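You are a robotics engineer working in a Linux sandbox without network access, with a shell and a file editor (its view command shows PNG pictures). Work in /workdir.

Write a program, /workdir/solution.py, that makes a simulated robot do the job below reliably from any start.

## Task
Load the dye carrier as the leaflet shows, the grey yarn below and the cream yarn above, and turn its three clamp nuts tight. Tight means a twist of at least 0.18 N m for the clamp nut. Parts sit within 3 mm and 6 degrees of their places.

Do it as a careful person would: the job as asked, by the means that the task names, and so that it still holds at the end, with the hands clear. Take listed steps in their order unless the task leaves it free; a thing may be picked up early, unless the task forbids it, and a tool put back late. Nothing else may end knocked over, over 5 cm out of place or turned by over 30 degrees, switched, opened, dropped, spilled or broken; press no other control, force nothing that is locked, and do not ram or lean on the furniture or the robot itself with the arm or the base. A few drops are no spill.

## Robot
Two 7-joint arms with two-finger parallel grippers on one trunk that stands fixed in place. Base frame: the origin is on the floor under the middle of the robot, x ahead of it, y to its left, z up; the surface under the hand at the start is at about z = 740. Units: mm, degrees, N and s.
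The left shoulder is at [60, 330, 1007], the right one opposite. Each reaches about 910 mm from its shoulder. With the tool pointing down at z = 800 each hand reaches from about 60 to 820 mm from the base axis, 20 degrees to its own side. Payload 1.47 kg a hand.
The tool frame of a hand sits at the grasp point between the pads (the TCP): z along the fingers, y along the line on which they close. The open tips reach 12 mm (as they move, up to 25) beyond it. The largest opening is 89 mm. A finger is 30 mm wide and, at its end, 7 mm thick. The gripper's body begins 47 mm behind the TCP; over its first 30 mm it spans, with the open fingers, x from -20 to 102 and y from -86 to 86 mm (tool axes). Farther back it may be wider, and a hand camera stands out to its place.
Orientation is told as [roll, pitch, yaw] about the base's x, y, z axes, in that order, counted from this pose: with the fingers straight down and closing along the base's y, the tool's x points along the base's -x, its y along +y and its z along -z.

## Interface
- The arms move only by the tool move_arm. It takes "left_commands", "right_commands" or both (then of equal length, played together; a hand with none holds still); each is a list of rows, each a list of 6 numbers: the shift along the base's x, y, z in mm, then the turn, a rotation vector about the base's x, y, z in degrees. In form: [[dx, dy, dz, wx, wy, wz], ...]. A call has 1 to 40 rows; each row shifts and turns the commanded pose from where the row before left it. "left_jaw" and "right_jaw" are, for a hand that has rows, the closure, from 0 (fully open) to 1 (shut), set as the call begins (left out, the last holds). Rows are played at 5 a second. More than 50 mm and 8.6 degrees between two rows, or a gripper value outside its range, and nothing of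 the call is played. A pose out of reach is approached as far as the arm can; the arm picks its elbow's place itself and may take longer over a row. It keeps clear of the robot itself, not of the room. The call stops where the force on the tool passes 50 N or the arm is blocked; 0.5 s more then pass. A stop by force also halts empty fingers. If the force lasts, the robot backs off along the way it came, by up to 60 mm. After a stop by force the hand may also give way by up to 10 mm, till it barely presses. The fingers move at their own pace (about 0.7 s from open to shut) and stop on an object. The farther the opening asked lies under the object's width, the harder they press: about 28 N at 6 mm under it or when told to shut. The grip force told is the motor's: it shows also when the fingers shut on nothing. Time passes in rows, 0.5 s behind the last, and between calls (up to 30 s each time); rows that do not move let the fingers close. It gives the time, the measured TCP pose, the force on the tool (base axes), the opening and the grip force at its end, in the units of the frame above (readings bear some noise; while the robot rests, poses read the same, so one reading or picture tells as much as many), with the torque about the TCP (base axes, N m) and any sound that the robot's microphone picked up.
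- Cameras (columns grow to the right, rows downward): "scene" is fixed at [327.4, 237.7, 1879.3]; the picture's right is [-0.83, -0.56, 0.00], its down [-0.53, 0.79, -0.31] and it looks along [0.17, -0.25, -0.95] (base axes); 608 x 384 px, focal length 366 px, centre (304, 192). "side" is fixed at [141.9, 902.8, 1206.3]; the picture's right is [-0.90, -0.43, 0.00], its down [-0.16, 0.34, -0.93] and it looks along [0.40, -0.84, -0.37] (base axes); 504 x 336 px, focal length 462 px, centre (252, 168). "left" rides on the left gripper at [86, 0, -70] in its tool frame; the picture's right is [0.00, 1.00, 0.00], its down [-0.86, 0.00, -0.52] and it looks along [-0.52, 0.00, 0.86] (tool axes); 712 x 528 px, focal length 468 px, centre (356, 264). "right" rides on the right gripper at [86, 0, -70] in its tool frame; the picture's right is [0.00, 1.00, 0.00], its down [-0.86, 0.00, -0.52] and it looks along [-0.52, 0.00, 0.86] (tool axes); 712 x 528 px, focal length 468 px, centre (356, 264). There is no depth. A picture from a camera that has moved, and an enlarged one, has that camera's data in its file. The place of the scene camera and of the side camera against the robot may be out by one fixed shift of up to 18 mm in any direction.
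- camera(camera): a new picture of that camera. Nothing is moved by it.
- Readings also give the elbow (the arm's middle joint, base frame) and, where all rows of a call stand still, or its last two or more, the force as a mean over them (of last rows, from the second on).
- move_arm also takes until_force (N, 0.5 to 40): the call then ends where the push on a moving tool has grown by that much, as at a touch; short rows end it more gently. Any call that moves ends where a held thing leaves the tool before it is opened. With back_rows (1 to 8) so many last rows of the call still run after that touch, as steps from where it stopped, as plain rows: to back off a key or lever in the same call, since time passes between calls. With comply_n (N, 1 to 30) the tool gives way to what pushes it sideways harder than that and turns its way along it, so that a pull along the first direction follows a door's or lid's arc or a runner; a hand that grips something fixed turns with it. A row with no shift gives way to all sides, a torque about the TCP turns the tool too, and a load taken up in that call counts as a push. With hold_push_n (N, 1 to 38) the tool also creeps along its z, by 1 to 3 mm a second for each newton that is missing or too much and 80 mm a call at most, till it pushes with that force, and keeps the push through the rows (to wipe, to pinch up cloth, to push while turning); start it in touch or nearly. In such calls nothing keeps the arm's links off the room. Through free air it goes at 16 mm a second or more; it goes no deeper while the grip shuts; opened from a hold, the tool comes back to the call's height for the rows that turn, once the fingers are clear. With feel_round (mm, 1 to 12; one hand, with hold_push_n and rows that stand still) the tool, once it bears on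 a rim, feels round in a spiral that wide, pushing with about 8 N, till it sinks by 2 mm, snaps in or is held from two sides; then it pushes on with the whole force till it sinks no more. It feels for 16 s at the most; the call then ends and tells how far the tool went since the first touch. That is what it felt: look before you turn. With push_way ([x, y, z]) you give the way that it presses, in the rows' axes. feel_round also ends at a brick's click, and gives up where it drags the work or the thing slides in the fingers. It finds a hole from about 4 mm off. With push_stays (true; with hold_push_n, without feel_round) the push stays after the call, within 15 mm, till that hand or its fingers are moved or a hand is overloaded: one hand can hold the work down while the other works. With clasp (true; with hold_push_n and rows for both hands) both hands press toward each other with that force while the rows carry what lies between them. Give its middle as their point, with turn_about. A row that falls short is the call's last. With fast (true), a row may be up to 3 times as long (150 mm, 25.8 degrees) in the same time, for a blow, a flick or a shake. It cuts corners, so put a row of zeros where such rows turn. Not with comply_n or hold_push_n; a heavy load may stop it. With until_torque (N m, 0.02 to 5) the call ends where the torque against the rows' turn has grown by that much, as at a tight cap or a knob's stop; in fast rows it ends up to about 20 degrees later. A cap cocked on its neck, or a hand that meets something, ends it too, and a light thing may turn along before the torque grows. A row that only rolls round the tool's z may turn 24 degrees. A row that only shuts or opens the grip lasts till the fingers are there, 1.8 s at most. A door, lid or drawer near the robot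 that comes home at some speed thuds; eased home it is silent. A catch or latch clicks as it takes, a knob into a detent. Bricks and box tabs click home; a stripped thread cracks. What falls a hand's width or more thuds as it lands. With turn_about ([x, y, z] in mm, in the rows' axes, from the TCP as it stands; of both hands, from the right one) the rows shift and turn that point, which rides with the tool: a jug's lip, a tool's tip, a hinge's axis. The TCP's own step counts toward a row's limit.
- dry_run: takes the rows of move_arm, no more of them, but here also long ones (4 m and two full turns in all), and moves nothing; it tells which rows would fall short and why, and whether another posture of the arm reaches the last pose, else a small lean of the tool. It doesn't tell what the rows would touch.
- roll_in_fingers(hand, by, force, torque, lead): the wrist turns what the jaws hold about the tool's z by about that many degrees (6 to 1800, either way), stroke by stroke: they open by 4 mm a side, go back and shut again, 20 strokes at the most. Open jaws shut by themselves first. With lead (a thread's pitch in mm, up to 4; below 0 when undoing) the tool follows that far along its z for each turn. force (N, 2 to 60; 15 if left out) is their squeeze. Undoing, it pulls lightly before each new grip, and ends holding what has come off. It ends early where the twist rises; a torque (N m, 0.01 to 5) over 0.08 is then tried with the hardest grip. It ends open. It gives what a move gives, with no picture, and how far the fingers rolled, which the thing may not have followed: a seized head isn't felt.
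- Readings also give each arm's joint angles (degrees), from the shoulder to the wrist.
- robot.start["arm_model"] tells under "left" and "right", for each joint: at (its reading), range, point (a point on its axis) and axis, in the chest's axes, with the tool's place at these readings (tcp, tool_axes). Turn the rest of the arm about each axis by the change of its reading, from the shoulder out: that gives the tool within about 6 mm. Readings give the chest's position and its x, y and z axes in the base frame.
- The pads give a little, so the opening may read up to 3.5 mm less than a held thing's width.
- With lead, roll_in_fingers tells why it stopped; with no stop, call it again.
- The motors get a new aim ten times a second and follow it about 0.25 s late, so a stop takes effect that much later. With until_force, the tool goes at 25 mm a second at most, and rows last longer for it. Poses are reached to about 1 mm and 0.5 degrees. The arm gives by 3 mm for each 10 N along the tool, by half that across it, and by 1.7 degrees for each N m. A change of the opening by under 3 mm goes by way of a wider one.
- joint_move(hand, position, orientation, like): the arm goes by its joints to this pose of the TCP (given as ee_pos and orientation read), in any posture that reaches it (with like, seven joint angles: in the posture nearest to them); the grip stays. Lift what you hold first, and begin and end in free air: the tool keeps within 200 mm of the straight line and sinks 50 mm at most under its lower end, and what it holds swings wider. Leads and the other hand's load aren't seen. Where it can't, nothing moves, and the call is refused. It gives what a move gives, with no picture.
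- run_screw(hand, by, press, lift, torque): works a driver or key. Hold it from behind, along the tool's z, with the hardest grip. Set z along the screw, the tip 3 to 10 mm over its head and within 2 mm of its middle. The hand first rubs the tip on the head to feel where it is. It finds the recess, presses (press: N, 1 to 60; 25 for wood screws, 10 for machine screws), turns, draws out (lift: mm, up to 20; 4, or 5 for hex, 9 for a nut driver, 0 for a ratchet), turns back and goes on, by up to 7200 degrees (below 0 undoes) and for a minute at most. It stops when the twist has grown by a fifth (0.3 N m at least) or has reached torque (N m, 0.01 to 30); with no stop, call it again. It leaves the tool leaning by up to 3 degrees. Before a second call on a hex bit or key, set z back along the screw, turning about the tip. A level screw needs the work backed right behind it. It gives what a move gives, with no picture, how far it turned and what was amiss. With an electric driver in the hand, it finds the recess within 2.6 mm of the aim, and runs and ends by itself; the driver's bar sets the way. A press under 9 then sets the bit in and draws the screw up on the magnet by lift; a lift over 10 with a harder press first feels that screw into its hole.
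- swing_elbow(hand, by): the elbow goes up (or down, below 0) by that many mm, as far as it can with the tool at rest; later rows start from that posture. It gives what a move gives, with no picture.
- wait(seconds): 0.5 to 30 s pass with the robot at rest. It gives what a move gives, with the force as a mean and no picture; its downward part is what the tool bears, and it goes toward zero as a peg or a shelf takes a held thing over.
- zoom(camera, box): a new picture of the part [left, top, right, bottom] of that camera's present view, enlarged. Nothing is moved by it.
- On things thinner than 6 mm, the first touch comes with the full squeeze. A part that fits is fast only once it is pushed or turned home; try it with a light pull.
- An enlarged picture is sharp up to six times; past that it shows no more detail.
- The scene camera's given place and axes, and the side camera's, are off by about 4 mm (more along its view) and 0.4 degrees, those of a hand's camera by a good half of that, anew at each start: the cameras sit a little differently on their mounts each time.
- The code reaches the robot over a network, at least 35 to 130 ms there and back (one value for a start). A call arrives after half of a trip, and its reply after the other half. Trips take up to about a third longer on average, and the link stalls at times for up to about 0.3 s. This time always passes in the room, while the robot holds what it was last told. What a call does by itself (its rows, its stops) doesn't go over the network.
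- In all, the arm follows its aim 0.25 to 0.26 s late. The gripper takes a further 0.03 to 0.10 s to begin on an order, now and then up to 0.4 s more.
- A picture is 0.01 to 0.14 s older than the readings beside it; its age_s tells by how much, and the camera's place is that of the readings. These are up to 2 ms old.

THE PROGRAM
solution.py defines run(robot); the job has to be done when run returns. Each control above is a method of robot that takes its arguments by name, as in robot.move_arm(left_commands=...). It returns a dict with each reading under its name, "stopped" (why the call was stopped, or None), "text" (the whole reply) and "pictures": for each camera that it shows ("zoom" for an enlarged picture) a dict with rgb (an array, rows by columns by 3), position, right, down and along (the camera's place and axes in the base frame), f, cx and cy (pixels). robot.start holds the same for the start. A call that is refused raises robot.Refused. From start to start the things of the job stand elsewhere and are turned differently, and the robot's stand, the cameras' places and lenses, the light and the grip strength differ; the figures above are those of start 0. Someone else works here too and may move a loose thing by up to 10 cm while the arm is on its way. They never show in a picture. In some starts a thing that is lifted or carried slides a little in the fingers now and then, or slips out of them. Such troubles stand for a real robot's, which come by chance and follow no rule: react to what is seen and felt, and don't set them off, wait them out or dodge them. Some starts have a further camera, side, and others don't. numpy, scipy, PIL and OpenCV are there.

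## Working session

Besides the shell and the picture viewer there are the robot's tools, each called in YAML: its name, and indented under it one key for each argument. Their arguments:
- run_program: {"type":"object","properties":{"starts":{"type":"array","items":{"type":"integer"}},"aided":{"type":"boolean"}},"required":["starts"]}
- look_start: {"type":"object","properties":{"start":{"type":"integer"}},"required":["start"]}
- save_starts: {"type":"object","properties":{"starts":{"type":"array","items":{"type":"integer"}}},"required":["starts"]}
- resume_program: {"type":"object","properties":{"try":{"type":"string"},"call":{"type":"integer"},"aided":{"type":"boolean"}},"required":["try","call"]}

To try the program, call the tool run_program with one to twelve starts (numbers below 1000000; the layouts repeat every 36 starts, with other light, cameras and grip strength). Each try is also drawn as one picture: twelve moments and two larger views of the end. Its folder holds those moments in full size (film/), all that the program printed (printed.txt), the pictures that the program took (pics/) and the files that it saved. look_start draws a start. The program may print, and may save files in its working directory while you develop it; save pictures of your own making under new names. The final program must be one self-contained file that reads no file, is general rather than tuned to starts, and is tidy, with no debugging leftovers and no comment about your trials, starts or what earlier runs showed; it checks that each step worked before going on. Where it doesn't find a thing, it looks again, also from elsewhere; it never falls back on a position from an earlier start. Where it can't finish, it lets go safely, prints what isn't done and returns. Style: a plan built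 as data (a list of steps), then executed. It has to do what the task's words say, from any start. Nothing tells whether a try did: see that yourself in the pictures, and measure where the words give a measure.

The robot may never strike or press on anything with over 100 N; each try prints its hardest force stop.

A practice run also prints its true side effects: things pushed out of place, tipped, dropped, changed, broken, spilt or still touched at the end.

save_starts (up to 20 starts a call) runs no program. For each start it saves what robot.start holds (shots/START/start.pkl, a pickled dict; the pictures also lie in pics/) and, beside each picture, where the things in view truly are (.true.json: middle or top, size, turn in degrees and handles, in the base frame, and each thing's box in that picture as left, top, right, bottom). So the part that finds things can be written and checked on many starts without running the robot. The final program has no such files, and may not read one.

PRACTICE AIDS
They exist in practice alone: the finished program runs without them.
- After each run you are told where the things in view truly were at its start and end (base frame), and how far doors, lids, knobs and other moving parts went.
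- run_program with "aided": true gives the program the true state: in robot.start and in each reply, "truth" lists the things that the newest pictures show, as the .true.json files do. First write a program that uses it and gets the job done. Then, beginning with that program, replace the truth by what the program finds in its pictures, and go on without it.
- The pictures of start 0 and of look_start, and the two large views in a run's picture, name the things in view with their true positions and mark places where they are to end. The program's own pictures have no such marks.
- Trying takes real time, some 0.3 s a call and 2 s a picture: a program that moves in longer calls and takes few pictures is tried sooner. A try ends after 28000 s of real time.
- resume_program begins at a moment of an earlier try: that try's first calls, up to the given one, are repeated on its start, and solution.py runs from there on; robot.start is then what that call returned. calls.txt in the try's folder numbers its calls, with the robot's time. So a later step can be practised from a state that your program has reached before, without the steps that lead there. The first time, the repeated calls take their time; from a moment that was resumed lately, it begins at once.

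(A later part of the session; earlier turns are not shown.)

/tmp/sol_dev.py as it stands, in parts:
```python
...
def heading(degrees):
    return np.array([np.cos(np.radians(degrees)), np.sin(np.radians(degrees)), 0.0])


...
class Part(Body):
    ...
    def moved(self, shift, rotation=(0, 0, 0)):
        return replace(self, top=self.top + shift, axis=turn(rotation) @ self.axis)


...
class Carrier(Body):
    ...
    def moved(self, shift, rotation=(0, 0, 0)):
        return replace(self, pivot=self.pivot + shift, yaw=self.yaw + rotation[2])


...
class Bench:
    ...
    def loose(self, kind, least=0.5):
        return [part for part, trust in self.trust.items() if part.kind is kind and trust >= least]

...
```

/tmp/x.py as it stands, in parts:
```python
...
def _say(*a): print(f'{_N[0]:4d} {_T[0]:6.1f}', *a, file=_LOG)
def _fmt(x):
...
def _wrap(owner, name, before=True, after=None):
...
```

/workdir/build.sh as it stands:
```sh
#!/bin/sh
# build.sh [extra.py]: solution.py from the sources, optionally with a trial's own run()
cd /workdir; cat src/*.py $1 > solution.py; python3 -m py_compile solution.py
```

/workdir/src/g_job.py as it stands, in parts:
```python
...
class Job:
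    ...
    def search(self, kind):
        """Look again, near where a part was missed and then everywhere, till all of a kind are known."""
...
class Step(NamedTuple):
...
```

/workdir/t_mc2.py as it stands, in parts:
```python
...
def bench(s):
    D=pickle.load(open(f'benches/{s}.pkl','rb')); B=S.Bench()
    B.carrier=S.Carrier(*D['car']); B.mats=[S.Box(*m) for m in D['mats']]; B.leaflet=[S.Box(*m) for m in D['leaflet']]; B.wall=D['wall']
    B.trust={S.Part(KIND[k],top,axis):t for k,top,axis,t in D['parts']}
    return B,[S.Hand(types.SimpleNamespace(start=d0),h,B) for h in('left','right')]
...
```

```bash
cd /workdir && cat tr; for x in "105 not.seen.on" "108 did.not.get" "80 not.seen.on"; do set -- $x; echo "=== $1"; W=190 ./tr 027_start$1 "$2" 9 7; done
```

```text
#!/bin/sh
# tr RUN pattern before after [nth]
n=$(grep -n "$2" runs/$1/log.txt | sed -n ${5:-1}p | cut -d: -f1); ./lg $1 "$((n-$3)),$((n+$4))" | sed "s/\['until_force'\]/uf/;s/the force on the tool changed.*/STOP/" | grep -v "_jaw"
=== 105
 231 401.9 settled [0.67 -0.37 -0.4] [0.08 -0.01 -0.31]
 231 401.9 slide_down left 2 99.50
 232 403.4 mv l 22 ['until_force', 'comply_n'] [758.9 40.8 923.] F [-0.6 0.6 -1.1] T [0.05 0.03 0.01] yaw 134.7 gap 52.9 27.6 STOP
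 233 413.3 mv l 3 ['hold_push_n', 'feel_round', 'push_way'] [759.1 40.6 844.2] F [-0.6 -0.3 -0.7] T [0.03 0. -0.03] yaw 134.1 gap 52.9 27.5 went since the first touch: [0.2, 0.1, -69.1]
 234 414.1 mv l 1 [] [759.1 40.6 844.1] F [-0.5 -0.7 -0.6] T [0. 0. -0.02] yaw 134.1 gap 52.9 27.2 
 235 415.4 mv l 4 ['until_force', 'comply_n'] [759.5 40.5 827.1] F [-0.1 1.3 0.] T [0.01 -0.02 0.01] yaw 134.1 gap 52.9 27.3 
 238 418.2 on_spindle grey [763.87 36.36 823.2][-0. 0. 1.]
 238 418.2 seated False [0.92]
 238 418.2 TROUBLE load the grey yarn package is not seen on its spindle
 238 418.2 recover 
 240 420.2 mv l 1 [] [759.4 40. 950.4] F [-0.6 -0.7 -0.3] T [0.01 -0.04 0.02] yaw 134.2 gap 76.7 0.1 
 242 421.1 load grey yarn package 2
 242 421.1 spindle_views 2
 246 430.0 car[680.11 45.57 740.]-6.56 [0.84 0.84]
=== 108
 374 661.1 seated True [0.81]
 374 661.1 load cream yarn package 2
 374 661.1 search cream yarn package
 374 661.1 pick G(4.2 left cream[707. 411.45 787.26][0.23 0.06 0.97] lean 8 f12)
 376 667.2 confirm cream[707.96 411.37 789.12][0.41 0.12 0.91] 0.85 [0.85]
 377 671.9 mv l 21 uf [705.6 412.5 861.7] F [0. -0.1 -0.7] T [-0.01 0.01 -0.01] yaw -167.9 gap 89.0 0.0 
 378 671.9 confirm cream[706.72 410.99 787.33][0.23 0.05 0.97] 0.82 [0.82 0.82]
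 380 674.9 mv l 5 uf [704. 411.7 839.1] F [0.2 -0.5 0.] T [-0.03 0. 0.] yaw -167.8 gap 67.1 0.0 
 380 674.9 TROUBLE settle the left hand did not get to its place
 380 674.9 recover 
 384 678.9 load cream yarn package 2
 384 678.9 search cream yarn package
 384 678.9 pick G(4.2 left cream[706.72 410.99 787.33][0.23 0.05 0.97] lean 8 f336)
 386 683.6 confirm cream[705.96 411.3 787.39][0.21 0.07 0.97] 0.82 [0.82]
=== 80
 600 1199.2 stroke (276.91 False) [589. 154.7 906.6]
 604 1210.8 settled [0.06 0.23 -0.22] [0.35 0.19 0.29]
 607 1221.1 mv l 36 ['until_torque'] [591.5 156.2 905.] F [5. 6.1 -0.6] T [-0.02 -0.1 0.02] yaw 21.4 gap 32.0 22.5 
 607 1221.1 stroke (280.40 False) [591.8 150.6 909.6]
 610 1223.8 on_spindle None
 610 1223.8 TROUBLE start_nut the clamp nut is not seen on its spindle
 610 1223.8 recover 
 612 1225.9 mv l 1 [] [590.1 150.8 947.4] F [-0.3 -0.6 -0.1] T [-0.02 0.02 0.02] yaw 21.2 gap 54.7 0.1 
 614 1227.1 start_nut 2
 614 1227.1 spindle_views 2
 615 1229.0 joint_move None
```

```bash
cd /workdir && for x in "75 did.not.close" "81 did.not.close"; do set -- $x; echo "=== $1"; W=190 ./tr 027_start$1 "$2" 11 9; done; grep -h SOUND runs/027_*/log.txt | cut -c14-90 | sort | uniq -c; for r in runs/027_*; do grep -h "tight" $r/log.txt | grep -c True; done | tr '\n' ' '
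```

```text
=== 75
 98 193.9 mv r 1 [] [439. -372.3 1057.2] F [0.2 -0.4 0.1] T [0. 0.02 0.02] yaw -160.1 gap 48.9 0.1 
 99 195.4 joint_move None
 101 200.8 confirm steel[311.7 -118.81 753.] 0.71 [0.71]
 102 206.0 mv l 21 uf [310.3 -118.6 838.] F [0.4 0.6 0.] T [-0.01 0.03 -0.03] yaw 120.1 gap 88.6 0.0 
 103 206.0 confirm steel[311.69 -118.93 753.] 0.75 [0.71 0.79]
 105 210.4 mv l 12 uf [312.9 -119.8 782.] F [-0.5 -0.3 -0.3] T [0.04 0. 0.] yaw 120.1 gap 50.1 0.0 
 106 211.4 settled [0.01 -0.27 -0.41] [0.04 0.14 0.1]
 107 212.8 mv l 4 uf [309.8 -118.2 766.7] F [0.1 -0.3 0.7] T [-0.02 0. 0.01] yaw 120.1 gap 50.1 0.1 
 108 213.8 settled [0.41 0.63 0.19] [0.04 0.14 0.1]
 109 215.0 TROUBLE pick the fingers did not close on the steel seat
 109 215.0 recover 
 113 219.6 load steel seat 1
 113 219.6 search steel seat
 113 219.6 pick G(7.6 left steel[372.62 -78.52 753.] lean 0 f288)
 115 230.6 confirm steel[372.82 -78.55 753.] 0.73 [0.73]
 116 235.7 mv l 21 uf [372.2 -79.8 837.8] F [-0.3 0.8 -0.4] T [0.02 0.03 0.02] yaw 108.1 gap 88.9 0.0 
 117 235.7 confirm steel[372.54 -79.14 753.] 0.78 [0.74 0.81]
=== 81
 123 238.7 mv r 1 [] [440.9 -370.1 1060.8] F [0. -0.3 -0.5] T [-0.01 0.02 0.] yaw -159.9 gap 49.9 0.1 
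 124 240.4 joint_move None
 126 245.6 confirm steel[474.92 -101.64 753.] 0.69 [0.69]
 127 251.3 mv l 21 uf [474.6 -101.5 838.3] F [-0.9 0.1 -0.2] T [0.01 -0.01 -0.02] yaw 132.2 gap 88.6 0.2 
 128 251.3 confirm steel[474.9 -101.52 753.] 0.7 [0.68 0.72]
 130 256.0 mv l 12 uf [474.6 -101.2 782.8] F [-0.3 0.1 -0.2] T [-0.01 0.02 0.01] yaw 132.2 gap 50.0 0.1 
 130 256.0 settled [-0.3 0.32 0.39] [-0.07 0.07 0.2]
 131 257.5 mv l 4 uf [475.1 -101.4 767.3] F [1.1 0.2 0.7] T [0.01 0.01 0.01] yaw 132.2 gap 50.0 0.0 
 133 259.7 settled [0.3 0.52 0.39] [-0.07 0.07 0.2]
 134 260.9 TROUBLE pick the fingers did not close on the steel seat
 134 260.9 recover 
 138 265.6 load steel seat 2
 138 265.6 search steel seat
 138 265.6 pick G(7.6 left steel[390.41 -97.78 753.] lean 0 f276)
 139 270.0 joint_move None
 141 273.0 confirm steel[390.36 -97.72 753.] 0.76 [0.76]
 142 278.3 mv l 21 uf [390.6 -97.4 837.8] F [0. -0.1 0.2] T [-0.01 -0.02 -0.02] yaw 96.3 gap 88.7 0.2 
      3   SOUND heard: thud
3 3 3 3 3 3 3 3 3 3 3 3 
```

```bash
cd /workdir && W=190 ./tr 027_start80 "not.seen.on" 24 40
```

```text
 583 1150.6 settled [0.5 -0.04 -0.05] [-0.42 -0.07 -0.2]
 584 1152.1 mv l 4 uf [631.5 -1. 771.] F [-0.1 0.2 -0.1] T [-0.04 0.02 -0.02] yaw 143.8 gap 45.3 0.1 
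 584 1152.1 settled [-0.6 0.16 0.25] [-0.42 -0.07 -0.2]
 587 1156.3 bring_over left 2
 589 1163.6 held clamp[0.16 -0.05 10.23][-0. 0.01 -1.] [0.71]
 589 1163.6 car[506.57 133.98 740.]11.51 [0.76]
 591 1165.9 held clamp[-0.3 -0.02 10.61][-0. 0. -1.] [0.69]
 591 1165.9 car[506.43 133.89 740.]11.49 [0.73 0.82]
 596 1172.0 settled [0.46 -0.17 0.09] [0.06 -0.1 -0.22]
 597 1173.4 mv l 3 uf [589.5 151.7 908.6] F [0.6 0.1 -0.2] T [0.02 0.02 0.] yaw -58.8 gap 31.9 27.3 STOP
 598 1190.6 mv l 3 ['hold_push_n', 'feel_round', 'push_way'] [588.7 155.1 907.8] F [2.4 -0.3 4.1] T [-0.07 0.16 0.01] yaw -61.8 gap 31.9 27.2 went since the first touch: [-1.0, 3.6, -0.8]
 599 1191.5 mv l 1 [] [588.7 155.2 907.8] F [1.5 -0.8 4.3] T [-0.07 0.09 -0.05] yaw -61.8 gap 31.9 27.8 
 600 1199.2 mv l 35 ['until_torque'] [588.5 155.6 906.3] F [1. 2.2 5.4] T [-0.16 -0.13 0.01] yaw 21.4 gap 31.9 27.9 
 600 1199.2 stroke (276.91 False) [589. 154.7 906.6]
 604 1210.8 settled [0.06 0.23 -0.22] [0.35 0.19 0.29]
 607 1221.1 mv l 36 ['until_torque'] [591.5 156.2 905.] F [5. 6.1 -0.6] T [-0.02 -0.1 0.02] yaw 21.4 gap 32.0 22.5 
 607 1221.1 stroke (280.40 False) [591.8 150.6 909.6]
 610 1223.8 on_spindle None
 610 1223.8 TROUBLE start_nut the clamp nut is not seen on its spindle
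 610 1223.8 recover 
 612 1225.9 mv l 1 [] [590.1 150.8 947.4] F [-0.3 -0.6 -0.1] T [-0.02 0.02 0.02] yaw 21.2 gap 54.7 0.1 
 614 1227.1 start_nut 2
 614 1227.1 spindle_views 2
 615 1229.0 joint_move None
 619 1238.6 car[506.03 135.87 740.]12.47 [0.63 0.64]
 619 1238.6 on_spindle clamp[588.89 155.07 895.9][-0. -0. 1.]
 619 1238.6 tighten 2
 621 1245.0 car[505.88 135.99 740.]12.49 [0.77]
 621 1245.0 on_spindle clamp[589.14 154.27 895.19][0. 0. 1.]
 622 1247.6 mv l 8 uf [589.1 154. 904.7] F [0.2 0.5 0.5] T [0.02 -0.01 0.01] yaw -58.7 gap 45.2 0.1 
 622 1247.6 settled [0.23 -0.38 -0.24] [-0.31 -0.07 -0.32]
 625 1257.2 mv l 35 ['until_torque'] [589.9 155.8 903.8] F [2.2 2.2 0.] T [-0.02 0.07 -0.01] yaw 21.4 gap 31.4 24.9 
 625 1257.2 stroke (280.00 False) [588.9 154.4 903.7]
 627 1266.3 settled [0.13 -0.58 -0.08] [-0.39 -0.12 -0.13]
 630 1275.9 mv l 35 ['until_torque'] [589.7 155.6 902.3] F [1.8 2.7 0.5] T [-0.03 -0.05 0.01] yaw 21.5 gap 31.0 27.4 
 630 1275.9 stroke (280.00 False) [588.9 154.4 902.6]
 636 1289.2 settled [0.23 -0.18 0.19] [-0.09 0.53 0.37]
 639 1299.2 mv l 36 ['until_torque'] [589.5 155.3 901.6] F [1.9 3.1 0.5] T [-0.02 -0.03 0.02] yaw 21.4 gap 31.9 24.4 
 639 1299.2 stroke (280.32 False) [588.5 154.6 901.9]
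 643 1310.4 settled [0.43 -0.08 -0.14] [0.28 -0.07 -0.13]
 646 1320.9 mv l 36 ['until_torque'] [589.2 155.5 900.9] F [-1.3 2.7 0.8] T [-0.04 -0.02 0.02] yaw 21.6 gap 31.5 24.1 
 646 1320.9 stroke (280.01 False) [589.1 155.2 900.4]
 648 1329.8 settled [0.03 -0.28 0.05] [-0.26 -0.16 -0.13]
```

```bash
cd /workdir && cp -r src src_027 && cat > x_fake.py <<'E'

# ---- development: a wrong belief about the carrier, and a forced relay
_rng = np.random.default_rng(3)
def _shift(self):
    c = self.bench.carrier
    self.bench.carrier = c.moved(_rng.uniform(40, 95) * heading(_rng.uniform(0, 360)), (0, 0, _rng.uniform(-25, 25)))
    _say('FAKE', _fmt(c), _fmt(self.bench.carrier))
_direct = direct_grasp; _FORCE = [0]
def direct_grasp(hands, parts, spindles):
    if _FORCE[0]:
        _FORCE[0] = 0; _say('FORCED RELAY'); return None
    return _direct(hands, parts, spindles)
def _force(self): _FORCE[0] = 1
_S1, _F1 = Step('shift', _shift), Step('force', _force)
PLAN = PLAN[:2] + [_S1] + PLAN[2:3] + [_F1] + PLAN[3:4] + [_F1] + PLAN[4:6] + [_S1] + PLAN[6:7] + [_F1] + PLAN[7:8]
E
cat x_log.py x_fake.py > /tmp/x.py; ./build.sh /tmp/x.py
```

```text
(no output)
```

run_program:
  starts: [47,48,49]

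```text
start 47: the program ran to its end; ended at 662 s after 356 calls; force stops 0; side effects: none; picture: runs/028_start47/film.png
truly, at the start (base frame, mm): dye carrier middle [450.0, 174.0, 809.0], turned 174.0 degrees; grey yarn package middle [527.0, 547.0, 770.0], turned -94.0 degrees; grey yarn package middle [350.0, 402.0, 768.0], turned 171.0 degrees; grey yarn package middle [373.0, 618.0, 761.0], turned -105.0 degrees; cream yarn package middle [354.0, 279.0, 761.0], turned -167.0 degrees; cream yarn package middle [658.0, 258.0, 761.0], turned 6.0 degrees; cream yarn package middle [737.0, 466.0, 761.0], turned -26.0 degrees; steel seat middle [599.0, 67.0, 746.0], turned 41.0 degrees; red spacer middle [636.0, 151.0, 744.0], turned 96.0 degrees; steel seat middle [557.0, -73.0, 755.0], turned 93.0 degrees; red spacer middle [537.0, -185.0, 753.0], turned -84.0 degrees; steel seat middle [559.0, -297.0, 755.0], turned -104.0 degrees; red spacer middle [376.0, -266.0, 753.0], turned -114.0 degrees; clamp nut middle [486.0, -369.0, 750.0], turned 106.0 degrees; clamp nut middle [467.0, 45.0, 750.0], turned -83.0 degrees; clamp nut middle [685.0, -238.0, 750.0], turned 53.0 degrees
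truly, at the end (base frame, mm): dye carrier middle [450.0, 174.0, 809.0], turned 174.0 degrees; grey yarn package middle [535.0, 165.0, 798.0], turned -36.0 degrees; grey yarn package middle [450.0, 174.0, 798.0], turned 102.0 degrees; grey yarn package middle [364.0, 183.0, 798.0], turned 177.0 degrees; cream yarn package middle [354.0, 279.0, 761.0], turned -167.0 degrees; cream yarn package middle [658.0, 258.0, 761.0], turned 6.0 degrees; cream yarn package middle [737.0, 466.0, 761.0], turned -26.0 degrees; steel seat middle [450.0, 174.0, 770.0], turned 59.0 degrees; red spacer middle [636.0, 151.0, 744.0], turned 96.0 degrees; steel seat middle [534.0, 164.0, 770.0], turned 117.0 degrees; red spacer middle [535.0, 164.0, 823.0], turned -64.0 degrees; steel seat middle [365.0, 184.0, 770.0], turned -49.0 degrees; red spacer middle [376.0, -266.0, 753.0], turned -114.0 degrees; clamp nut middle [486.0, -369.0, 750.0], turned 106.0 degrees; clamp nut middle [467.0, 45.0, 750.0], turned -83.0 degrees; clamp nut middle [685.0, -238.0, 750.0], turned 53.0 degrees
Trouble with "put a steel seat on spindle 2": the fingers did not close on the steel seat
Trouble with "put a steel seat on spindle 2": the carrier is not where it was
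Trouble with "put a grey yarn package on spindle 2": the grey yarn package has slid in the fingers
Trouble with "put a grey yarn package on spindle 2": the grey yarn package is not seen on its spindle
Trouble with "put a grey yarn package on spindle 3": the carrier is not where it was
Done.

start 48: the program ran to its end; ended at 675 s after 354 calls; force stops 0; side effects: none; picture: runs/028_start48/film.png
truly, at the start (base frame, mm): dye carrier middle [502.0, 38.0, 809.0], turned -89.0 degrees; grey yarn package middle [661.0, 493.0, 761.0], turned 17.0 degrees; grey yarn package middle [452.0, 420.0, 770.0], turned 119.0 degrees; grey yarn package middle [683.0, 347.0, 761.0], turned -18.0 degrees; cream yarn package middle [333.0, 362.0, 767.0], turned -168.0 degrees; cream yarn package middle [356.0, 275.0, 770.0], turned -79.0 degrees; cream yarn package middle [615.0, 214.0, 766.0], turned 102.0 degrees; steel seat middle [612.0, -54.0, 746.0], turned 166.0 degrees; red spacer middle [602.0, 60.0, 744.0], turned 82.0 degrees; steel seat middle [639.0, -171.0, 755.0], turned 158.0 degrees; red spacer middle [360.0, -464.0, 744.0], turned 148.0 degrees; steel seat middle [425.0, -228.0, 755.0], turned 154.0 degrees; red spacer middle [357.0, -306.0, 753.0], turned -86.0 degrees; clamp nut middle [412.0, -20.0, 750.0], turned -114.0 degrees; clamp nut middle [538.0, -188.0, 759.0], turned -22.0 degrees; clamp nut middle [684.0, -411.0, 750.0], turned 79.0 degrees
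truly, at the end (base frame, mm): dye carrier middle [502.0, 38.0, 809.0], turned -89.0 degrees; grey yarn package middle [502.0, 38.0, 798.0], turned -24.0 degrees; grey yarn package middle [503.0, -46.0, 798.0], turned 60.0 degrees; grey yarn package middle [500.0, 122.0, 798.0], turned -46.0 degrees; cream yarn package middle [333.0, 362.0, 767.0], turned -168.0 degrees; cream yarn package middle [356.0, 275.0, 770.0], turned -79.0 degrees; cream yarn package middle [615.0, 214.0, 766.0], turned 102.0 degrees; steel seat middle [502.0, 38.0, 770.0], turned 175.0 degrees; red spacer middle [504.0, -47.0, 823.0], turned 75.0 degrees; steel seat middle [504.0, -47.0, 770.0], turned 167.0 degrees; red spacer middle [360.0, -464.0, 744.0], turned 148.0 degrees; steel seat middle [500.0, 122.0, 770.0], turned -136.0 degrees; red spacer middle [357.0, -306.0, 753.0], turned -86.0 degrees; clamp nut middle [412.0, -20.0, 750.0], turned -114.0 degrees; clamp nut middle [538.0, -188.0, 759.0], turned -22.0 degrees; clamp nut middle [684.0, -411.0, 750.0], turned 79.0 degrees
Trouble with "put a steel seat on spindle 2": the carrier is not where it was
Trouble with "put a grey yarn package on spindle 3": the carrier is not where it was
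Done.

start 49: the program ran to its end; ended at 631 s after 330 calls; force stops 0; side effects: none; picture: runs/028_start49/film.png
truly, at the start (base frame, mm): dye carrier middle [631.0, -70.0, 809.0], turned -46.0 degrees; grey yarn package middle [586.0, 112.0, 761.0], turned -120.0 degrees; grey yarn package middle [434.0, 120.0, 761.0], turned -163.0 degrees; grey yarn package middle [394.0, 406.0, 766.0], turned 134.0 degrees; cream yarn package middle [714.0, 401.0, 768.0], turned 161.0 degrees; cream yarn package middle [523.0, 468.0, 761.0], turned 166.0 degrees; cream yarn package middle [433.0, 6.0, 761.0], turned -122.0 degrees; steel seat middle [386.0, -87.0, 746.0], turned -24.0 degrees; red spacer middle [414.0, -262.0, 753.0], turned 119.0 degrees; steel seat middle [715.0, -248.0, 746.0], turned -76.0 degrees; red spacer middle [792.0, -415.0, 744.0], turned 171.0 degrees; steel seat middle [466.0, -148.0, 746.0], turned -40.0 degrees; red spacer middle [746.0, -334.0, 744.0], turned -9.0 degrees; clamp nut middle [636.0, -361.0, 759.0], turned -176.0 degrees; clamp nut middle [525.0, -358.0, 759.0], turned 123.0 degrees; clamp nut middle [467.0, -437.0, 759.0], turned -111.0 degrees
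truly, at the end (base frame, mm): dye carrier middle [631.0, -70.0, 809.0], turned -46.0 degrees; grey yarn package middle [690.0, -132.0, 798.0], turned -118.0 degrees; grey yarn package middle [572.0, -8.0, 798.0], turned -165.0 degrees; grey yarn package middle [631.0, -69.0, 798.0], turned -43.0 degrees; cream yarn package middle [714.0, 401.0, 768.0], turned 161.0 degrees; cream yarn package middle [523.0, 468.0, 761.0], turned 166.0 degrees; cream yarn package middle [433.0, 6.0, 761.0], turned -122.0 degrees; steel seat middle [631.0, -70.0, 770.0], turned -33.0 degrees; red spacer middle [690.0, -132.0, 823.0], turned 120.0 degrees; steel seat middle [690.0, -132.0, 770.0], turned -31.0 degrees; red spacer middle [792.0, -415.0, 744.0], turned 171.0 degrees; steel seat middle [573.0, -9.0, 770.0], turned -43.0 degrees; red spacer middle [746.0, -334.0, 744.0], turned -9.0 degrees; clamp nut middle [636.0, -361.0, 759.0], turned -176.0 degrees; clamp nut middle [525.0, -358.0, 759.0], turned 123.0 degrees; clamp nut middle [467.0, -437.0, 759.0], turned -111.0 degrees
Trouble with "put a steel seat on spindle 2": the carrier is not where it was
Trouble with "put a grey yarn package on spindle 3": the carrier is not where it was
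Done.
```

```bash
cd /workdir && cat x_log.py x_drop.py > /tmp/x.py; cat >> /tmp/x.py <<'E'
_wrap(Bench, 'discover', True, lambda o, b, k, v: _say('   known', _fmt(b.loose(k))))
_wrap(Job, 'stand_up')
TRIES = 6
E
./build.sh /tmp/x.py
```

```text
(no output)
```

run_program:
  starts: [50,51,52,53,54]

```text
start 50: the program ran to its end; ended at 1432 s after 860 calls; force stops 0; side effects: none; picture: runs/029_start50/film.png
truly, at the start (base frame, mm): dye carrier middle [564.0, -80.0, 809.0], turned -77.0 degrees; grey yarn package middle [577.0, 239.0, 770.0], turned -24.0 degrees; grey yarn package middle [655.0, 125.0, 761.0], turned -6.0 degrees; grey yarn package middle [357.0, 248.0, 770.0], turned -155.0 degrees; cream yarn package middle [385.0, 77.0, 761.0], turned 170.0 degrees; cream yarn package middle [465.0, 174.0, 770.0], turned 106.0 degrees; cream yarn package middle [536.0, 399.0, 761.0], turned -7.0 degrees; steel seat middle [602.0, -362.0, 755.0], turned -1.0 degrees; red spacer middle [441.0, -579.0, 744.0], turned 162.0 degrees; steel seat middle [511.0, -424.0, 755.0], turned 136.0 degrees; red spacer middle [694.0, -570.0, 744.0], turned 98.0 degrees; steel seat middle [634.0, -302.0, 755.0], turned 165.0 degrees; red spacer middle [325.0, -464.0, 744.0], turned 24.0 degrees; clamp nut middle [514.0, -553.0, 750.0], turned 85.0 degrees; clamp nut middle [512.0, -268.0, 759.0], turned 45.0 degrees; clamp nut middle [435.0, -271.0, 759.0], turned -22.0 degrees
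truly, at the end (base frame, mm): dye carrier middle [563.0, -80.0, 809.0], turned -77.0 degrees; grey yarn package middle [543.0, 3.0, 798.0], turned -35.0 degrees; grey yarn package middle [562.0, -80.0, 798.0], turned -15.0 degrees; grey yarn package middle [582.0, -163.0, 798.0], turned 157.0 degrees; cream yarn package middle [563.0, -80.0, 849.0], turned 145.0 degrees; cream yarn package middle [582.0, -163.0, 849.0], turned 72.0 degrees; cream yarn package middle [543.0, 3.0, 849.0], turned -45.0 degrees; steel seat middle [563.0, -80.0, 770.0], turned 24.0 degrees; red spacer middle [543.0, 2.0, 823.0], turned -101.0 degrees; steel seat middle [544.0, 3.0, 770.0], turned 160.0 degrees; red spacer middle [563.0, -80.0, 823.0], turned 151.0 degrees; steel seat middle [583.0, -164.0, 770.0], turned 145.0 degrees; red spacer middle [582.0, -163.0, 823.0], turned -167.0 degrees; clamp nut middle [563.0, -80.0, 888.0], turned -68.0 degrees; clamp nut middle [583.0, -163.0, 888.0], turned -168.0 degrees; clamp nut middle [544.0, 3.0, 888.0], turned -45.0 degrees
Trouble with "put a steel seat on spindle 1": the steel seat has left the fingers
Trouble with "put a steel seat on spindle 2": the fingers did not close on the steel seat
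Trouble with "put a steel seat on spindle 3": the steel seat has left the fingers
Trouble with "put a grey yarn package on spindle 1": the grey yarn package has left the fingers
Trouble with "put a grey yarn package on spindle 2": the grey yarn package has left the fingers
Trouble with "put a grey yarn package on spindle 3": the grey yarn package has left the fingers
Trouble with "put a red spacer on spindle 1": the red spacer has left the fingers
Trouble with "put a red spacer on spindle 2": the red spacer has left the fingers
Trouble with "put a red spacer on spindle 3": the red spacer has left the fingers
Trouble with "put a cream yarn package on spindle 1": the cream yarn package has left the fingers
Trouble with "put a cream yarn package on spindle 3": the cream yarn package has left the fingers
Trouble with "put a clamp nut on spindle 1": the clamp nut has left the fingers
Trouble with "put a clamp nut on spindle 2": the clamp nut has left the fingers
Trouble with "put a clamp nut on spindle 3": a clamp nut had fallen over
Trouble with "put a clamp nut on spindle 3": the clamp nut has left the fingers
Done.

start 51: the program ran to its end; ended at 1577 s after 790 calls; force stops 0; side effects: none; picture: runs/029_start51/film.png
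truly, at the start (base frame, mm): dye carrier middle [553.0, 57.0, 809.0], turned -85.0 degrees; grey yarn package middle [674.0, 338.0, 770.0], turned 73.0 degrees; grey yarn package middle [691.0, 167.0, 761.0], turned 113.0 degrees; grey yarn package middle [443.0, 213.0, 761.0], turned -91.0 degrees; cream yarn package middle [752.0, 336.0, 761.0], turned -92.0 degrees; cream yarn package middle [373.0, 358.0, 765.0], turned 156.0 degrees; cream yarn package middle [401.0, 573.0, 761.0], turned -78.0 degrees; steel seat middle [670.0, 37.0, 746.0], turned 132.0 degrees; red spacer middle [383.0, -349.0, 750.0], turned 147.0 degrees; steel seat middle [385.0, -162.0, 753.0], turned -55.0 degrees; red spacer middle [510.0, -189.0, 753.0], turned -75.0 degrees; steel seat middle [434.0, 38.0, 746.0], turned -91.0 degrees; red spacer middle [525.0, -379.0, 750.0], turned 94.0 degrees; clamp nut middle [763.0, 54.0, 750.0], turned -66.0 degrees; clamp nut middle [833.0, -154.0, 750.0], turned -35.0 degrees; clamp nut middle [657.0, -375.0, 756.0], turned 95.0 degrees
truly, at the end (base frame, mm): dye carrier middle [553.0, 57.0, 809.0], turned -85.0 degrees; grey yarn package middle [674.0, 338.0, 770.0], turned 73.0 degrees; grey yarn package middle [691.0, 167.0, 761.0], turned 113.0 degrees; grey yarn package middle [443.0, 213.0, 761.0], turned -91.0 degrees; cream yarn package middle [752.0, 336.0, 761.0], turned -92.0 degrees; cream yarn package middle [373.0, 358.0, 765.0], turned 156.0 degrees; cream yarn package middle [401.0, 573.0, 761.0], turned -78.0 degrees; steel seat middle [553.0, 57.0, 770.0], turned 151.0 degrees; red spacer middle [383.0, -349.0, 750.0], turned 147.0 degrees; steel seat middle [449.0, -32.0, 757.0], turned -85.0 degrees; red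 spacer middle [510.0, -189.0, 753.0], turned -75.0 degrees; steel seat middle [561.0, -28.0, 770.0], turned -112.0 degrees; red spacer middle [525.0, -379.0, 750.0], turned 94.0 degrees; clamp nut middle [763.0, 54.0, 750.0], turned -66.0 degrees; clamp nut middle [833.0, -154.0, 750.0], turned -35.0 degrees; clamp nut middle [657.0, -375.0, 756.0], turned 95.0 degrees
Trouble with "put a steel seat on spindle 2": the fingers did not close on the steel seat
Trouble with "put a steel seat on spindle 3": the steel seat has left the fingers
Trouble with "put a steel seat on spindle 3": no steel seat is seen
Trouble with "put a steel seat on spindle 3": no steel seat is seen
Trouble with "put a steel seat on spindle 3": no steel seat is seen
Trouble with "put a steel seat on spindle 3": no steel seat is seen
Trouble with "put a steel seat on spindle 3": no steel seat is seen
Not done: put a steel seat on spindle 3; put a grey yarn package on spindle 1; put a grey yarn package on spindle 2; put a grey yarn package on spindle 3; put a red spacer on spindle 1; put a red spacer on spindle 2; put a red spacer on spindle 3; put a cream yarn package on spindle 1; put a cream yarn package on spindle 2; put a cream yarn package on spindle 3; put a clamp nut on spindle 1; turn the nut on spindle 1 tight; put a clamp nut on spindle 2; turn the nut on spindle 2 tight; put a clamp nut on spindle 3; turn the nut on spindle 3 tight

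start 52: the program ran to its end; ended at 1463 s after 801 calls; force stops 0; side effects: none; picture: runs/029_start52/film.png
truly, at the start (base frame, mm): dye carrier middle [561.0, 158.0, 809.0], turned 11.0 degrees; grey yarn package middle [461.0, 650.0, 761.0], turned -35.0 degrees; grey yarn package middle [629.0, 639.0, 761.0], turned -107.0 degrees; grey yarn package middle [421.0, 305.0, 761.0], turned 138.0 degrees; cream yarn package middle [592.0, 282.0, 761.0], turned -13.0 degrees; cream yarn package middle [673.0, 307.0, 761.0], turned -172.0 degrees; cream yarn package middle [550.0, 513.0, 770.0], turned -31.0 degrees; steel seat middle [715.0, -113.0, 746.0], turned 9.0 degrees; red spacer middle [547.0, -152.0, 753.0], turned 23.0 degrees; steel seat middle [552.0, 41.0, 746.0], turned -54.0 degrees; red spacer middle [405.0, 13.0, 744.0], turned 48.0 degrees; steel seat middle [548.0, -406.0, 746.0], turned 59.0 degrees; red spacer middle [649.0, -360.0, 744.0], turned -5.0 degrees; clamp nut middle [652.0, 28.0, 750.0], turned 152.0 degrees; clamp nut middle [736.0, 53.0, 750.0], turned -85.0 degrees; clamp nut middle [654.0, -296.0, 759.0], turned 93.0 degrees
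truly, at the end (base frame, mm): dye carrier middle [561.0, 158.0, 809.0], turned 12.0 degrees; grey yarn package middle [478.0, 141.0, 798.0], turned -102.0 degrees; grey yarn package middle [561.0, 158.0, 798.0], turned -150.0 degrees; grey yarn package middle [644.0, 175.0, 798.0], turned 99.0 degrees; cream yarn package middle [478.0, 141.0, 849.0], turned -44.0 degrees; cream yarn package middle [561.0, 158.0, 849.0], turned -149.0 degrees; cream yarn package middle [644.0, 175.0, 849.0], turned -32.0 degrees; steel seat middle [561.0, 159.0, 770.0], turned 92.0 degrees; red spacer middle [645.0, 175.0, 823.0], turned 105.0 degrees; steel seat middle [644.0, 175.0, 770.0], turned -33.0 degrees; red spacer middle [560.0, 158.0, 823.0], turned 134.0 degrees; steel seat middle [478.0, 141.0, 770.0], turned 85.0 degrees; red spacer middle [478.0, 141.0, 823.0], turned 57.0 degrees; clamp nut middle [561.0, 158.0, 888.0], turned -63.0 degrees; clamp nut middle [644.0, 175.0, 888.0], turned 172.0 degrees; clamp nut middle [477.0, 141.0, 888.0], turned -41.0 degrees
Trouble with "put a steel seat on spindle 1": the steel seat has left the fingers
Trouble with "put a steel seat on spindle 2": the steel seat has left the fingers
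Trouble with "put a grey yarn package on spindle 1": the grey yarn package has left the fingers
Trouble with "put a grey yarn package on spindle 2": the grey yarn package has left the fingers
Trouble with "put a grey yarn package on spindle 3": the grey yarn package has left the fingers
Trouble with "put a red spacer on spindle 1": the red spacer has left the fingers
Trouble with "put a red spacer on spindle 2": the red spacer has left the fingers
Trouble with "put a red spacer on spindle 2": the red spacer does not go on the spindle
Trouble with "put a red spacer on spindle 2": the red spacer has slid in the fingers
Trouble with "put a red spacer on spindle 2": there is no free place on the table
Trouble with "put a red spacer on spindle 3": the red spacer has left the fingers
Trouble with "put a cream yarn package on spindle 2": the cream yarn package has left the fingers
Trouble with "put a cream yarn package on spindle 3": the cream yarn package has left the fingers
Trouble with "put a clamp nut on spindle 1": the clamp nut has left the fingers
Trouble with "put a clamp nut on spindle 3": the clamp nut has left the fingers
Trouble with "put a clamp nut on spindle 3": a clamp nut had fallen over
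Done.

start 53: the program ran to its end; ended at 1377 s after 733 calls; force stops 0; side effects: dye seat was dropped, not set down; dye seat was dropped, not set down; dye seat was dropped, not set down; picture: runs/029_start53/film.png
truly, at the start (base frame, mm): dye carrier middle [596.0, 129.0, 809.0], turned -95.0 degrees; grey yarn package middle [639.0, 402.0, 770.0], turned -175.0 degrees; grey yarn package middle [433.0, 551.0, 761.0], turned -179.0 degrees; grey yarn package middle [383.0, 278.0, 766.0], turned -133.0 degrees; cream yarn package middle [537.0, 367.0, 770.0], turned 4.0 degrees; cream yarn package middle [712.0, 119.0, 761.0], turned -83.0 degrees; cream yarn package middle [481.0, 191.0, 761.0], turned -134.0 degrees; steel seat middle [536.0, -209.0, 755.0], turned 180.0 degrees; red spacer middle [429.0, 59.0, 744.0], turned -2.0 degrees; steel seat middle [755.0, -146.0, 746.0], turned 78.0 degrees; red spacer middle [707.0, 7.0, 744.0], turned 65.0 degrees; steel seat middle [720.0, -222.0, 746.0], turned -163.0 degrees; red spacer middle [581.0, -297.0, 753.0], turned -117.0 degrees; clamp nut middle [591.0, -67.0, 750.0], turned -107.0 degrees; clamp nut middle [481.0, -10.0, 750.0], turned -85.0 degrees; clamp nut middle [389.0, -117.0, 756.0], turned 104.0 degrees
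truly, at the end (base frame, mm): dye carrier middle [596.0, 129.0, 809.0], turned -95.0 degrees; grey yarn package middle [603.0, 214.0, 798.0], turned 120.0 degrees; grey yarn package middle [595.0, 129.0, 798.0], turned 129.0 degrees; grey yarn package middle [588.0, 45.0, 798.0], turned -47.0 degrees; cream yarn package middle [603.0, 213.0, 849.0], turned -12.0 degrees; cream yarn package middle [595.0, 129.0, 849.0], turned -87.0 degrees; cream yarn package middle [588.0, 44.0, 849.0], turned -152.0 degrees; steel seat middle [603.0, 213.0, 770.0], turned -161.0 degrees; red spacer middle [596.0, 129.0, 823.0], turned 20.0 degrees; steel seat middle [596.0, 129.0, 770.0], turned 18.0 degrees; red spacer middle [603.0, 213.0, 823.0], turned 111.0 degrees; steel seat middle [588.0, 44.0, 770.0], turned -143.0 degrees; red spacer middle [588.0, 44.0, 823.0], turned -81.0 degrees; clamp nut middle [604.0, 214.0, 888.0], turned 42.0 degrees; clamp nut middle [588.0, 44.0, 888.0], turned 64.0 degrees; clamp nut middle [596.0, 129.0, 888.0], turned -18.0 degrees
Trouble with "put a steel seat on spindle 1": the steel seat has left the fingers
Trouble with "put a steel seat on spindle 2": the steel seat has left the fingers
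Trouble with "put a steel seat on spindle 3": the steel seat has left the fingers
Trouble with "put a grey yarn package on spindle 1": the grey yarn package has left the fingers
Trouble with "put a grey yarn package on spindle 2": the grey yarn package has left the fingers
Trouble with "put a grey yarn package on spindle 3": the grey yarn package has left the fingers
Trouble with "put a red spacer on spindle 1": the red spacer has left the fingers
Trouble with "put a red spacer on spindle 3": the red spacer has left the fingers
Trouble with "put a cream yarn package on spindle 3": the cream yarn package has left the fingers
Trouble with "put a clamp nut on spindle 1": the clamp nut has left the fingers
Trouble with "put a clamp nut on spindle 2": the clamp nut has left the fingers
Trouble with "put a clamp nut on spindle 3": a clamp nut had fallen over
Trouble with "put a clamp nut on spindle 3": a clamp nut had fallen over
Done.

start 54: the program ran to its end; ended at 1159 s after 681 calls; force stops 0; side effects: none; picture: runs/029_start54/film.png
truly, at the start (base frame, mm): dye carrier middle [678.0, 165.0, 809.0], turned -2.0 degrees; grey yarn package middle [794.0, 471.0, 761.0], turned -58.0 degrees; grey yarn package middle [499.0, 280.0, 761.0], turned -126.0 degrees; grey yarn package middle [601.0, 283.0, 761.0], turned 32.0 degrees; cream yarn package middle [423.0, 463.0, 766.0], turned 12.0 degrees; cream yarn package middle [530.0, 588.0, 767.0], turned 52.0 degrees; cream yarn package middle [453.0, 142.0, 761.0], turned 137.0 degrees; steel seat middle [818.0, -214.0, 746.0], turned 0.0 degrees; red spacer middle [452.0, -28.0, 744.0], turned -29.0 degrees; steel seat middle [716.0, -344.0, 746.0], turned 174.0 degrees; red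 spacer middle [524.0, -264.0, 753.0], turned 2.0 degrees; steel seat middle [530.0, 61.0, 746.0], turned 177.0 degrees; red spacer middle [410.0, -327.0, 744.0], turned -174.0 degrees; clamp nut middle [664.0, 62.0, 750.0], turned 160.0 degrees; clamp nut middle [604.0, -18.0, 750.0], turned -39.0 degrees; clamp nut middle [769.0, 55.0, 750.0], turned 58.0 degrees
truly, at the end (base frame, mm): dye carrier middle [679.0, 165.0, 809.0], turned -2.0 degrees; grey yarn package middle [763.0, 161.0, 798.0], turned -90.0 degrees; grey yarn package middle [678.0, 166.0, 798.0], turned -124.0 degrees; grey yarn package middle [594.0, 169.0, 798.0], turned 17.0 degrees; cream yarn package middle [594.0, 169.0, 849.0], turned -28.0 degrees; cream yarn package middle [764.0, 162.0, 849.0], turned -20.0 degrees; cream yarn package middle [679.0, 165.0, 849.0], turned 54.0 degrees; steel seat middle [678.0, 165.0, 770.0], turned 9.0 degrees; red spacer middle [679.0, 165.0, 823.0], turned 29.0 degrees; steel seat middle [593.0, 169.0, 770.0], turned -135.0 degrees; red spacer middle [764.0, 162.0, 823.0], turned 31.0 degrees; steel seat middle [763.0, 162.0, 770.0], turned -63.0 degrees; red spacer middle [593.0, 169.0, 823.0], turned -84.0 degrees; clamp nut middle [594.0, 169.0, 888.0], turned -41.0 degrees; clamp nut middle [679.0, 165.0, 888.0], turned 170.0 degrees; clamp nut middle [763.0, 162.0, 888.0], turned 92.0 degrees
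Trouble with "put a steel seat on spindle 1": the steel seat has left the fingers
Trouble with "put a steel seat on spindle 2": the steel seat has left the fingers
Trouble with "put a grey yarn package on spindle 1": the grey yarn package has left the fingers
Trouble with "put a grey yarn package on spindle 3": the grey yarn package has left the fingers
Trouble with "put a red spacer on spindle 1": the red spacer has left the fingers
Trouble with "put a red spacer on spindle 2": the red spacer has left the fingers
Trouble with "put a red spacer on spindle 3": the red spacer has left the fingers
Trouble with "put a cream yarn package on spindle 1": the cream yarn package has left the fingers
Trouble with "put a cream yarn package on spindle 3": the cream yarn package has left the fingers
Trouble with "put a clamp nut on spindle 2": the clamp nut has left the fingers
Done.
```

```bash
cd /workdir && for r in 029_start53 029_start52 029_start54 029_start50; do echo == $r; n=$(grep -n "load  *grey" runs/$r/log.txt | head -1 | cut -d: -f1); W=150 ./lg $r 1,$n | grep "DROP\|slide_down\|SOUND\|comply\|seated\|TROUB" | sed "s/\['until_force', 'comply_n'\]//"; done; grep -l "dropped" -r runs/*/printed.txt | head; ls runs/022_start*/ | head -12
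```

```text
== 029_start53
 76 150.8 DROP ('steel seat', 0) [677.88 -162.19 914.4]
 77 152.2 SOUND heard: thud
 77 152.2 TROUBLE load the steel seat has left the fingers
 102 195.6 slide_down right 0 69.00
 103 199.4 mv r 16  [588.8 43.6 836.7] F [0.2 0.8 -0.8] T [0. 0.01 -0.04] yaw -150.3 gap 34.3 24.4 
 106 202.2 seated True [0.75]
 119 229.9 DROP ('steel seat', 1) [755.79 -146.6 914.4]
 120 231.3 SOUND heard: thud
 120 231.3 TROUBLE load the steel seat has left the fingers
 143 272.1 slide_down right 1 112.50
 144 277.5 mv r 24  [588.7 128.7 796.] F [-0.1 0. -0.4] T [-0.02 0.03 0.] yaw -179.8 gap 36.1 27.5 
 147 280.7 seated True [0.91]
 169 323.2 DROP ('steel seat', 2) [538.35 -169.35 914.1]
 170 325.4 SOUND heard: thud
 170 325.4 TROUBLE load the steel seat has left the fingers
 199 368.0 slide_down left 2 69.00
 200 371.9 mv l 16  [603.6 213.7 834.5] F [0.1 0. -1.1] T [0. 0.01 0.] yaw 165.2 gap 34.6 25.0 
 203 374.7 seated True [0.65]
== 029_start52
 76 150.9 DROP ('steel seat', 0) [548.73 -406.42 914.6]
 77 152.4 SOUND heard: thud
 77 152.4 TROUBLE load the steel seat has left the fingers
 112 206.2 slide_down right 0 69.00
 113 209.8 mv r 15  [478.2 141.2 835.3] F [-0.4 0.8 -1.] T [0.03 -0.01 0.] yaw -135.1 gap 35.7 27.6 
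 116 212.6 seated True [0.73]
 132 243.9 DROP ('steel seat', 1) [717.91 -112.57 914.8]
 133 245.9 SOUND heard: thud
 133 245.9 TROUBLE load the steel seat has left the fingers
 158 288.9 slide_down right 1 69.00
 159 292.7 mv r 16  [561. 157.8 836.8] F [0.3 0. -0.5] T [0.04 0.04 -0.03] yaw -135.1 gap 35.4 27.9 
 162 295.9 seated True [0.7]
 190 344.5 slide_down left 2 69.00
 191 348.3 mv l 16  [644.3 174.8 835.1] F [0.5 -0.4 -1.1] T [-0.01 0.01 -0.02] yaw 165.0 gap 36.0 27.8 
 194 351.2 seated True [0.66]
== 029_start54
 80 152.9 DROP ('steel seat', 0) [818.04 -214.18 912.59]
 81 154.4 SOUND heard: thud
 81 154.4 TROUBLE load the steel seat has left the fingers
 113 204.6 slide_down right 0 112.50
 114 210.0 mv r 24  [587.2 163.3 794.9] F [0.6 -0.6 -1.5] T [0. 0.02 0.01] yaw -134.7 gap 34.8 27.7 
 117 213.3 seated True [0.82]
 134 243.3 DROP ('steel seat', 1) [767.13 -106.98 910.5]
 135 245.5 SOUND heard: thud
 135 245.5 TROUBLE load the steel seat has left the fingers
 160 285.7 slide_down right 1 112.50
 161 291.1 mv r 24  [672.2 159.4 794.5] F [0.7 0.7 -1.] T [0. -0.02 -0.04] yaw -135.4 gap 34.4 27.0 
 164 294.4 seated True [0.82]
 189 339.4 slide_down left 2 112.50
 190 344.8 mv l 24  [757.4 156. 794.8] F [0.5 -0.3 -1.8] T [0. 0.03 0.01] yaw -134.9 gap 33.9 27.5 
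 193 348.1 seated True [0.84]
== 029_start50
 80 156.2 DROP ('steel seat', 0) [600.16 -363.45 915.9]
 81 157.6 SOUND heard: thud
 81 157.6 TROUBLE load the steel seat has left the fingers
 107 200.1 slide_down right 0 69.00
 108 203.9 mv r 16  [583.1 -163.5 836.3] F [0.2 0.6 -1.1] T [-0.03 0. 0.] yaw -165.0 gap 35.7 27.7 
 111 206.7 seated True [0.73]
 128 234.2 TROUBLE pick the fingers did not close on the steel seat
 157 275.9 slide_down right 1 69.00
 158 279.7 mv r 16  [562.8 -80.3 836.2] F [1.1 -0.5 -1.1] T [0.02 -0.04 -0.04] yaw -149.7 gap 35.5 28.0 
 161 282.4 seated True [0.72]
 176 309.7 DROP ('steel seat', 2) [461.35 -360.98 912.9]
 177 311.2 SOUND heard: thud
 177 311.2 TROUBLE load the steel seat has left the fingers
 206 350.8 slide_down right 2 69.00
 207 354.6 mv r 16  [543.2 2.2 835.9] F [0.2 0.5 -0.5] T [0.02 0.01 -0.02] yaw -149.6 gap 36.1 28.0 
 210 357.4 seated True [0.74]
runs/022_start36/:
calls.txt
film
film.png
log.txt
pics
printed.txt
solution.py

runs/022_start37/:
calls.txt
film
```

```bash
cd /workdir && python3 - <<'E'
import glob,re,collections
full={'steel':114,'grey ':101,'red s':59,'cream':50}
C=collections.Counter()
for f in glob.glob('runs/02[0179]_*/log.txt')+glob.glob('runs/019_*/log.txt'):
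    kind=None
    for l in open(f):
        m=re.search(r'pick G\(\S+ \w+ (.....).*lean (\d+)',l)
        if m: kind,lean=m.group(1),int(m.group(2))
        m=re.search(r'slide_down +\w+ \d (\S+)',l)
        if m: C[kind,lean,int(round((full[kind]-float(m.group(1)))/10)*10)]+=1
for k in sorted(C): print(k,C[k],end='; ')
E
```

```text
Traceback (most recent call last):
  File "<stdin>", line 10, in <module>
NameError: name 'lean' is not defined. Did you mean: 'len'?
```

```bash
cd /workdir && cat > t_rel.py <<'E'
import glob,re,collections,sys
full={'steel':114,'grey ':101,'red s':59,'cream':50}
C=collections.Counter()
for f in [f for r in sys.argv[1:] for f in glob.glob(f'runs/{r}_*/log.txt')]:
    kind=None
    for l in open(f):
        m=re.search(r'pick .*G\(\S+ \w+ (.....).*lean (\d+)',l)
        if m: kind,lean=m.group(1),int(m.group(2))
        m=re.search(r'slide_down +\w+ \d (\S+)',l)
        if m and kind in full: C[kind,lean,int(round((full[kind]-float(m.group(1)))/10)*10)]+=1
for k in sorted(C): print(k,C[k],end='; ')
E
python3 t_rel.py 019 020 021 027
```

```text
('cream', 0, 0) 115; ('cream', 8, 0) 9; ('cream', 16, 0) 11; ('cream', 24, 0) 4; ('cream', 32, 0) 2; ('grey ', 0, 10) 115; ('grey ', 8, 10) 14; ('grey ', 16, 10) 9; ('grey ', 24, 0) 1; ('grey ', 24, 10) 2; ('grey ', 32, 0) 3; ('red s', 0, 0) 86; ('red s', 8, 0) 25; ('red s', 16, 0) 15; ('red s', 24, 0) 9; ('red s', 32, 0) 4; ('red s', 40, 0) 3; ('steel', 0, 40) 92; ('steel', 8, 40) 13; ('steel', 32, 0) 35; ('steel', 32, 20) 2; ('steel', 40, 0) 2; 
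```

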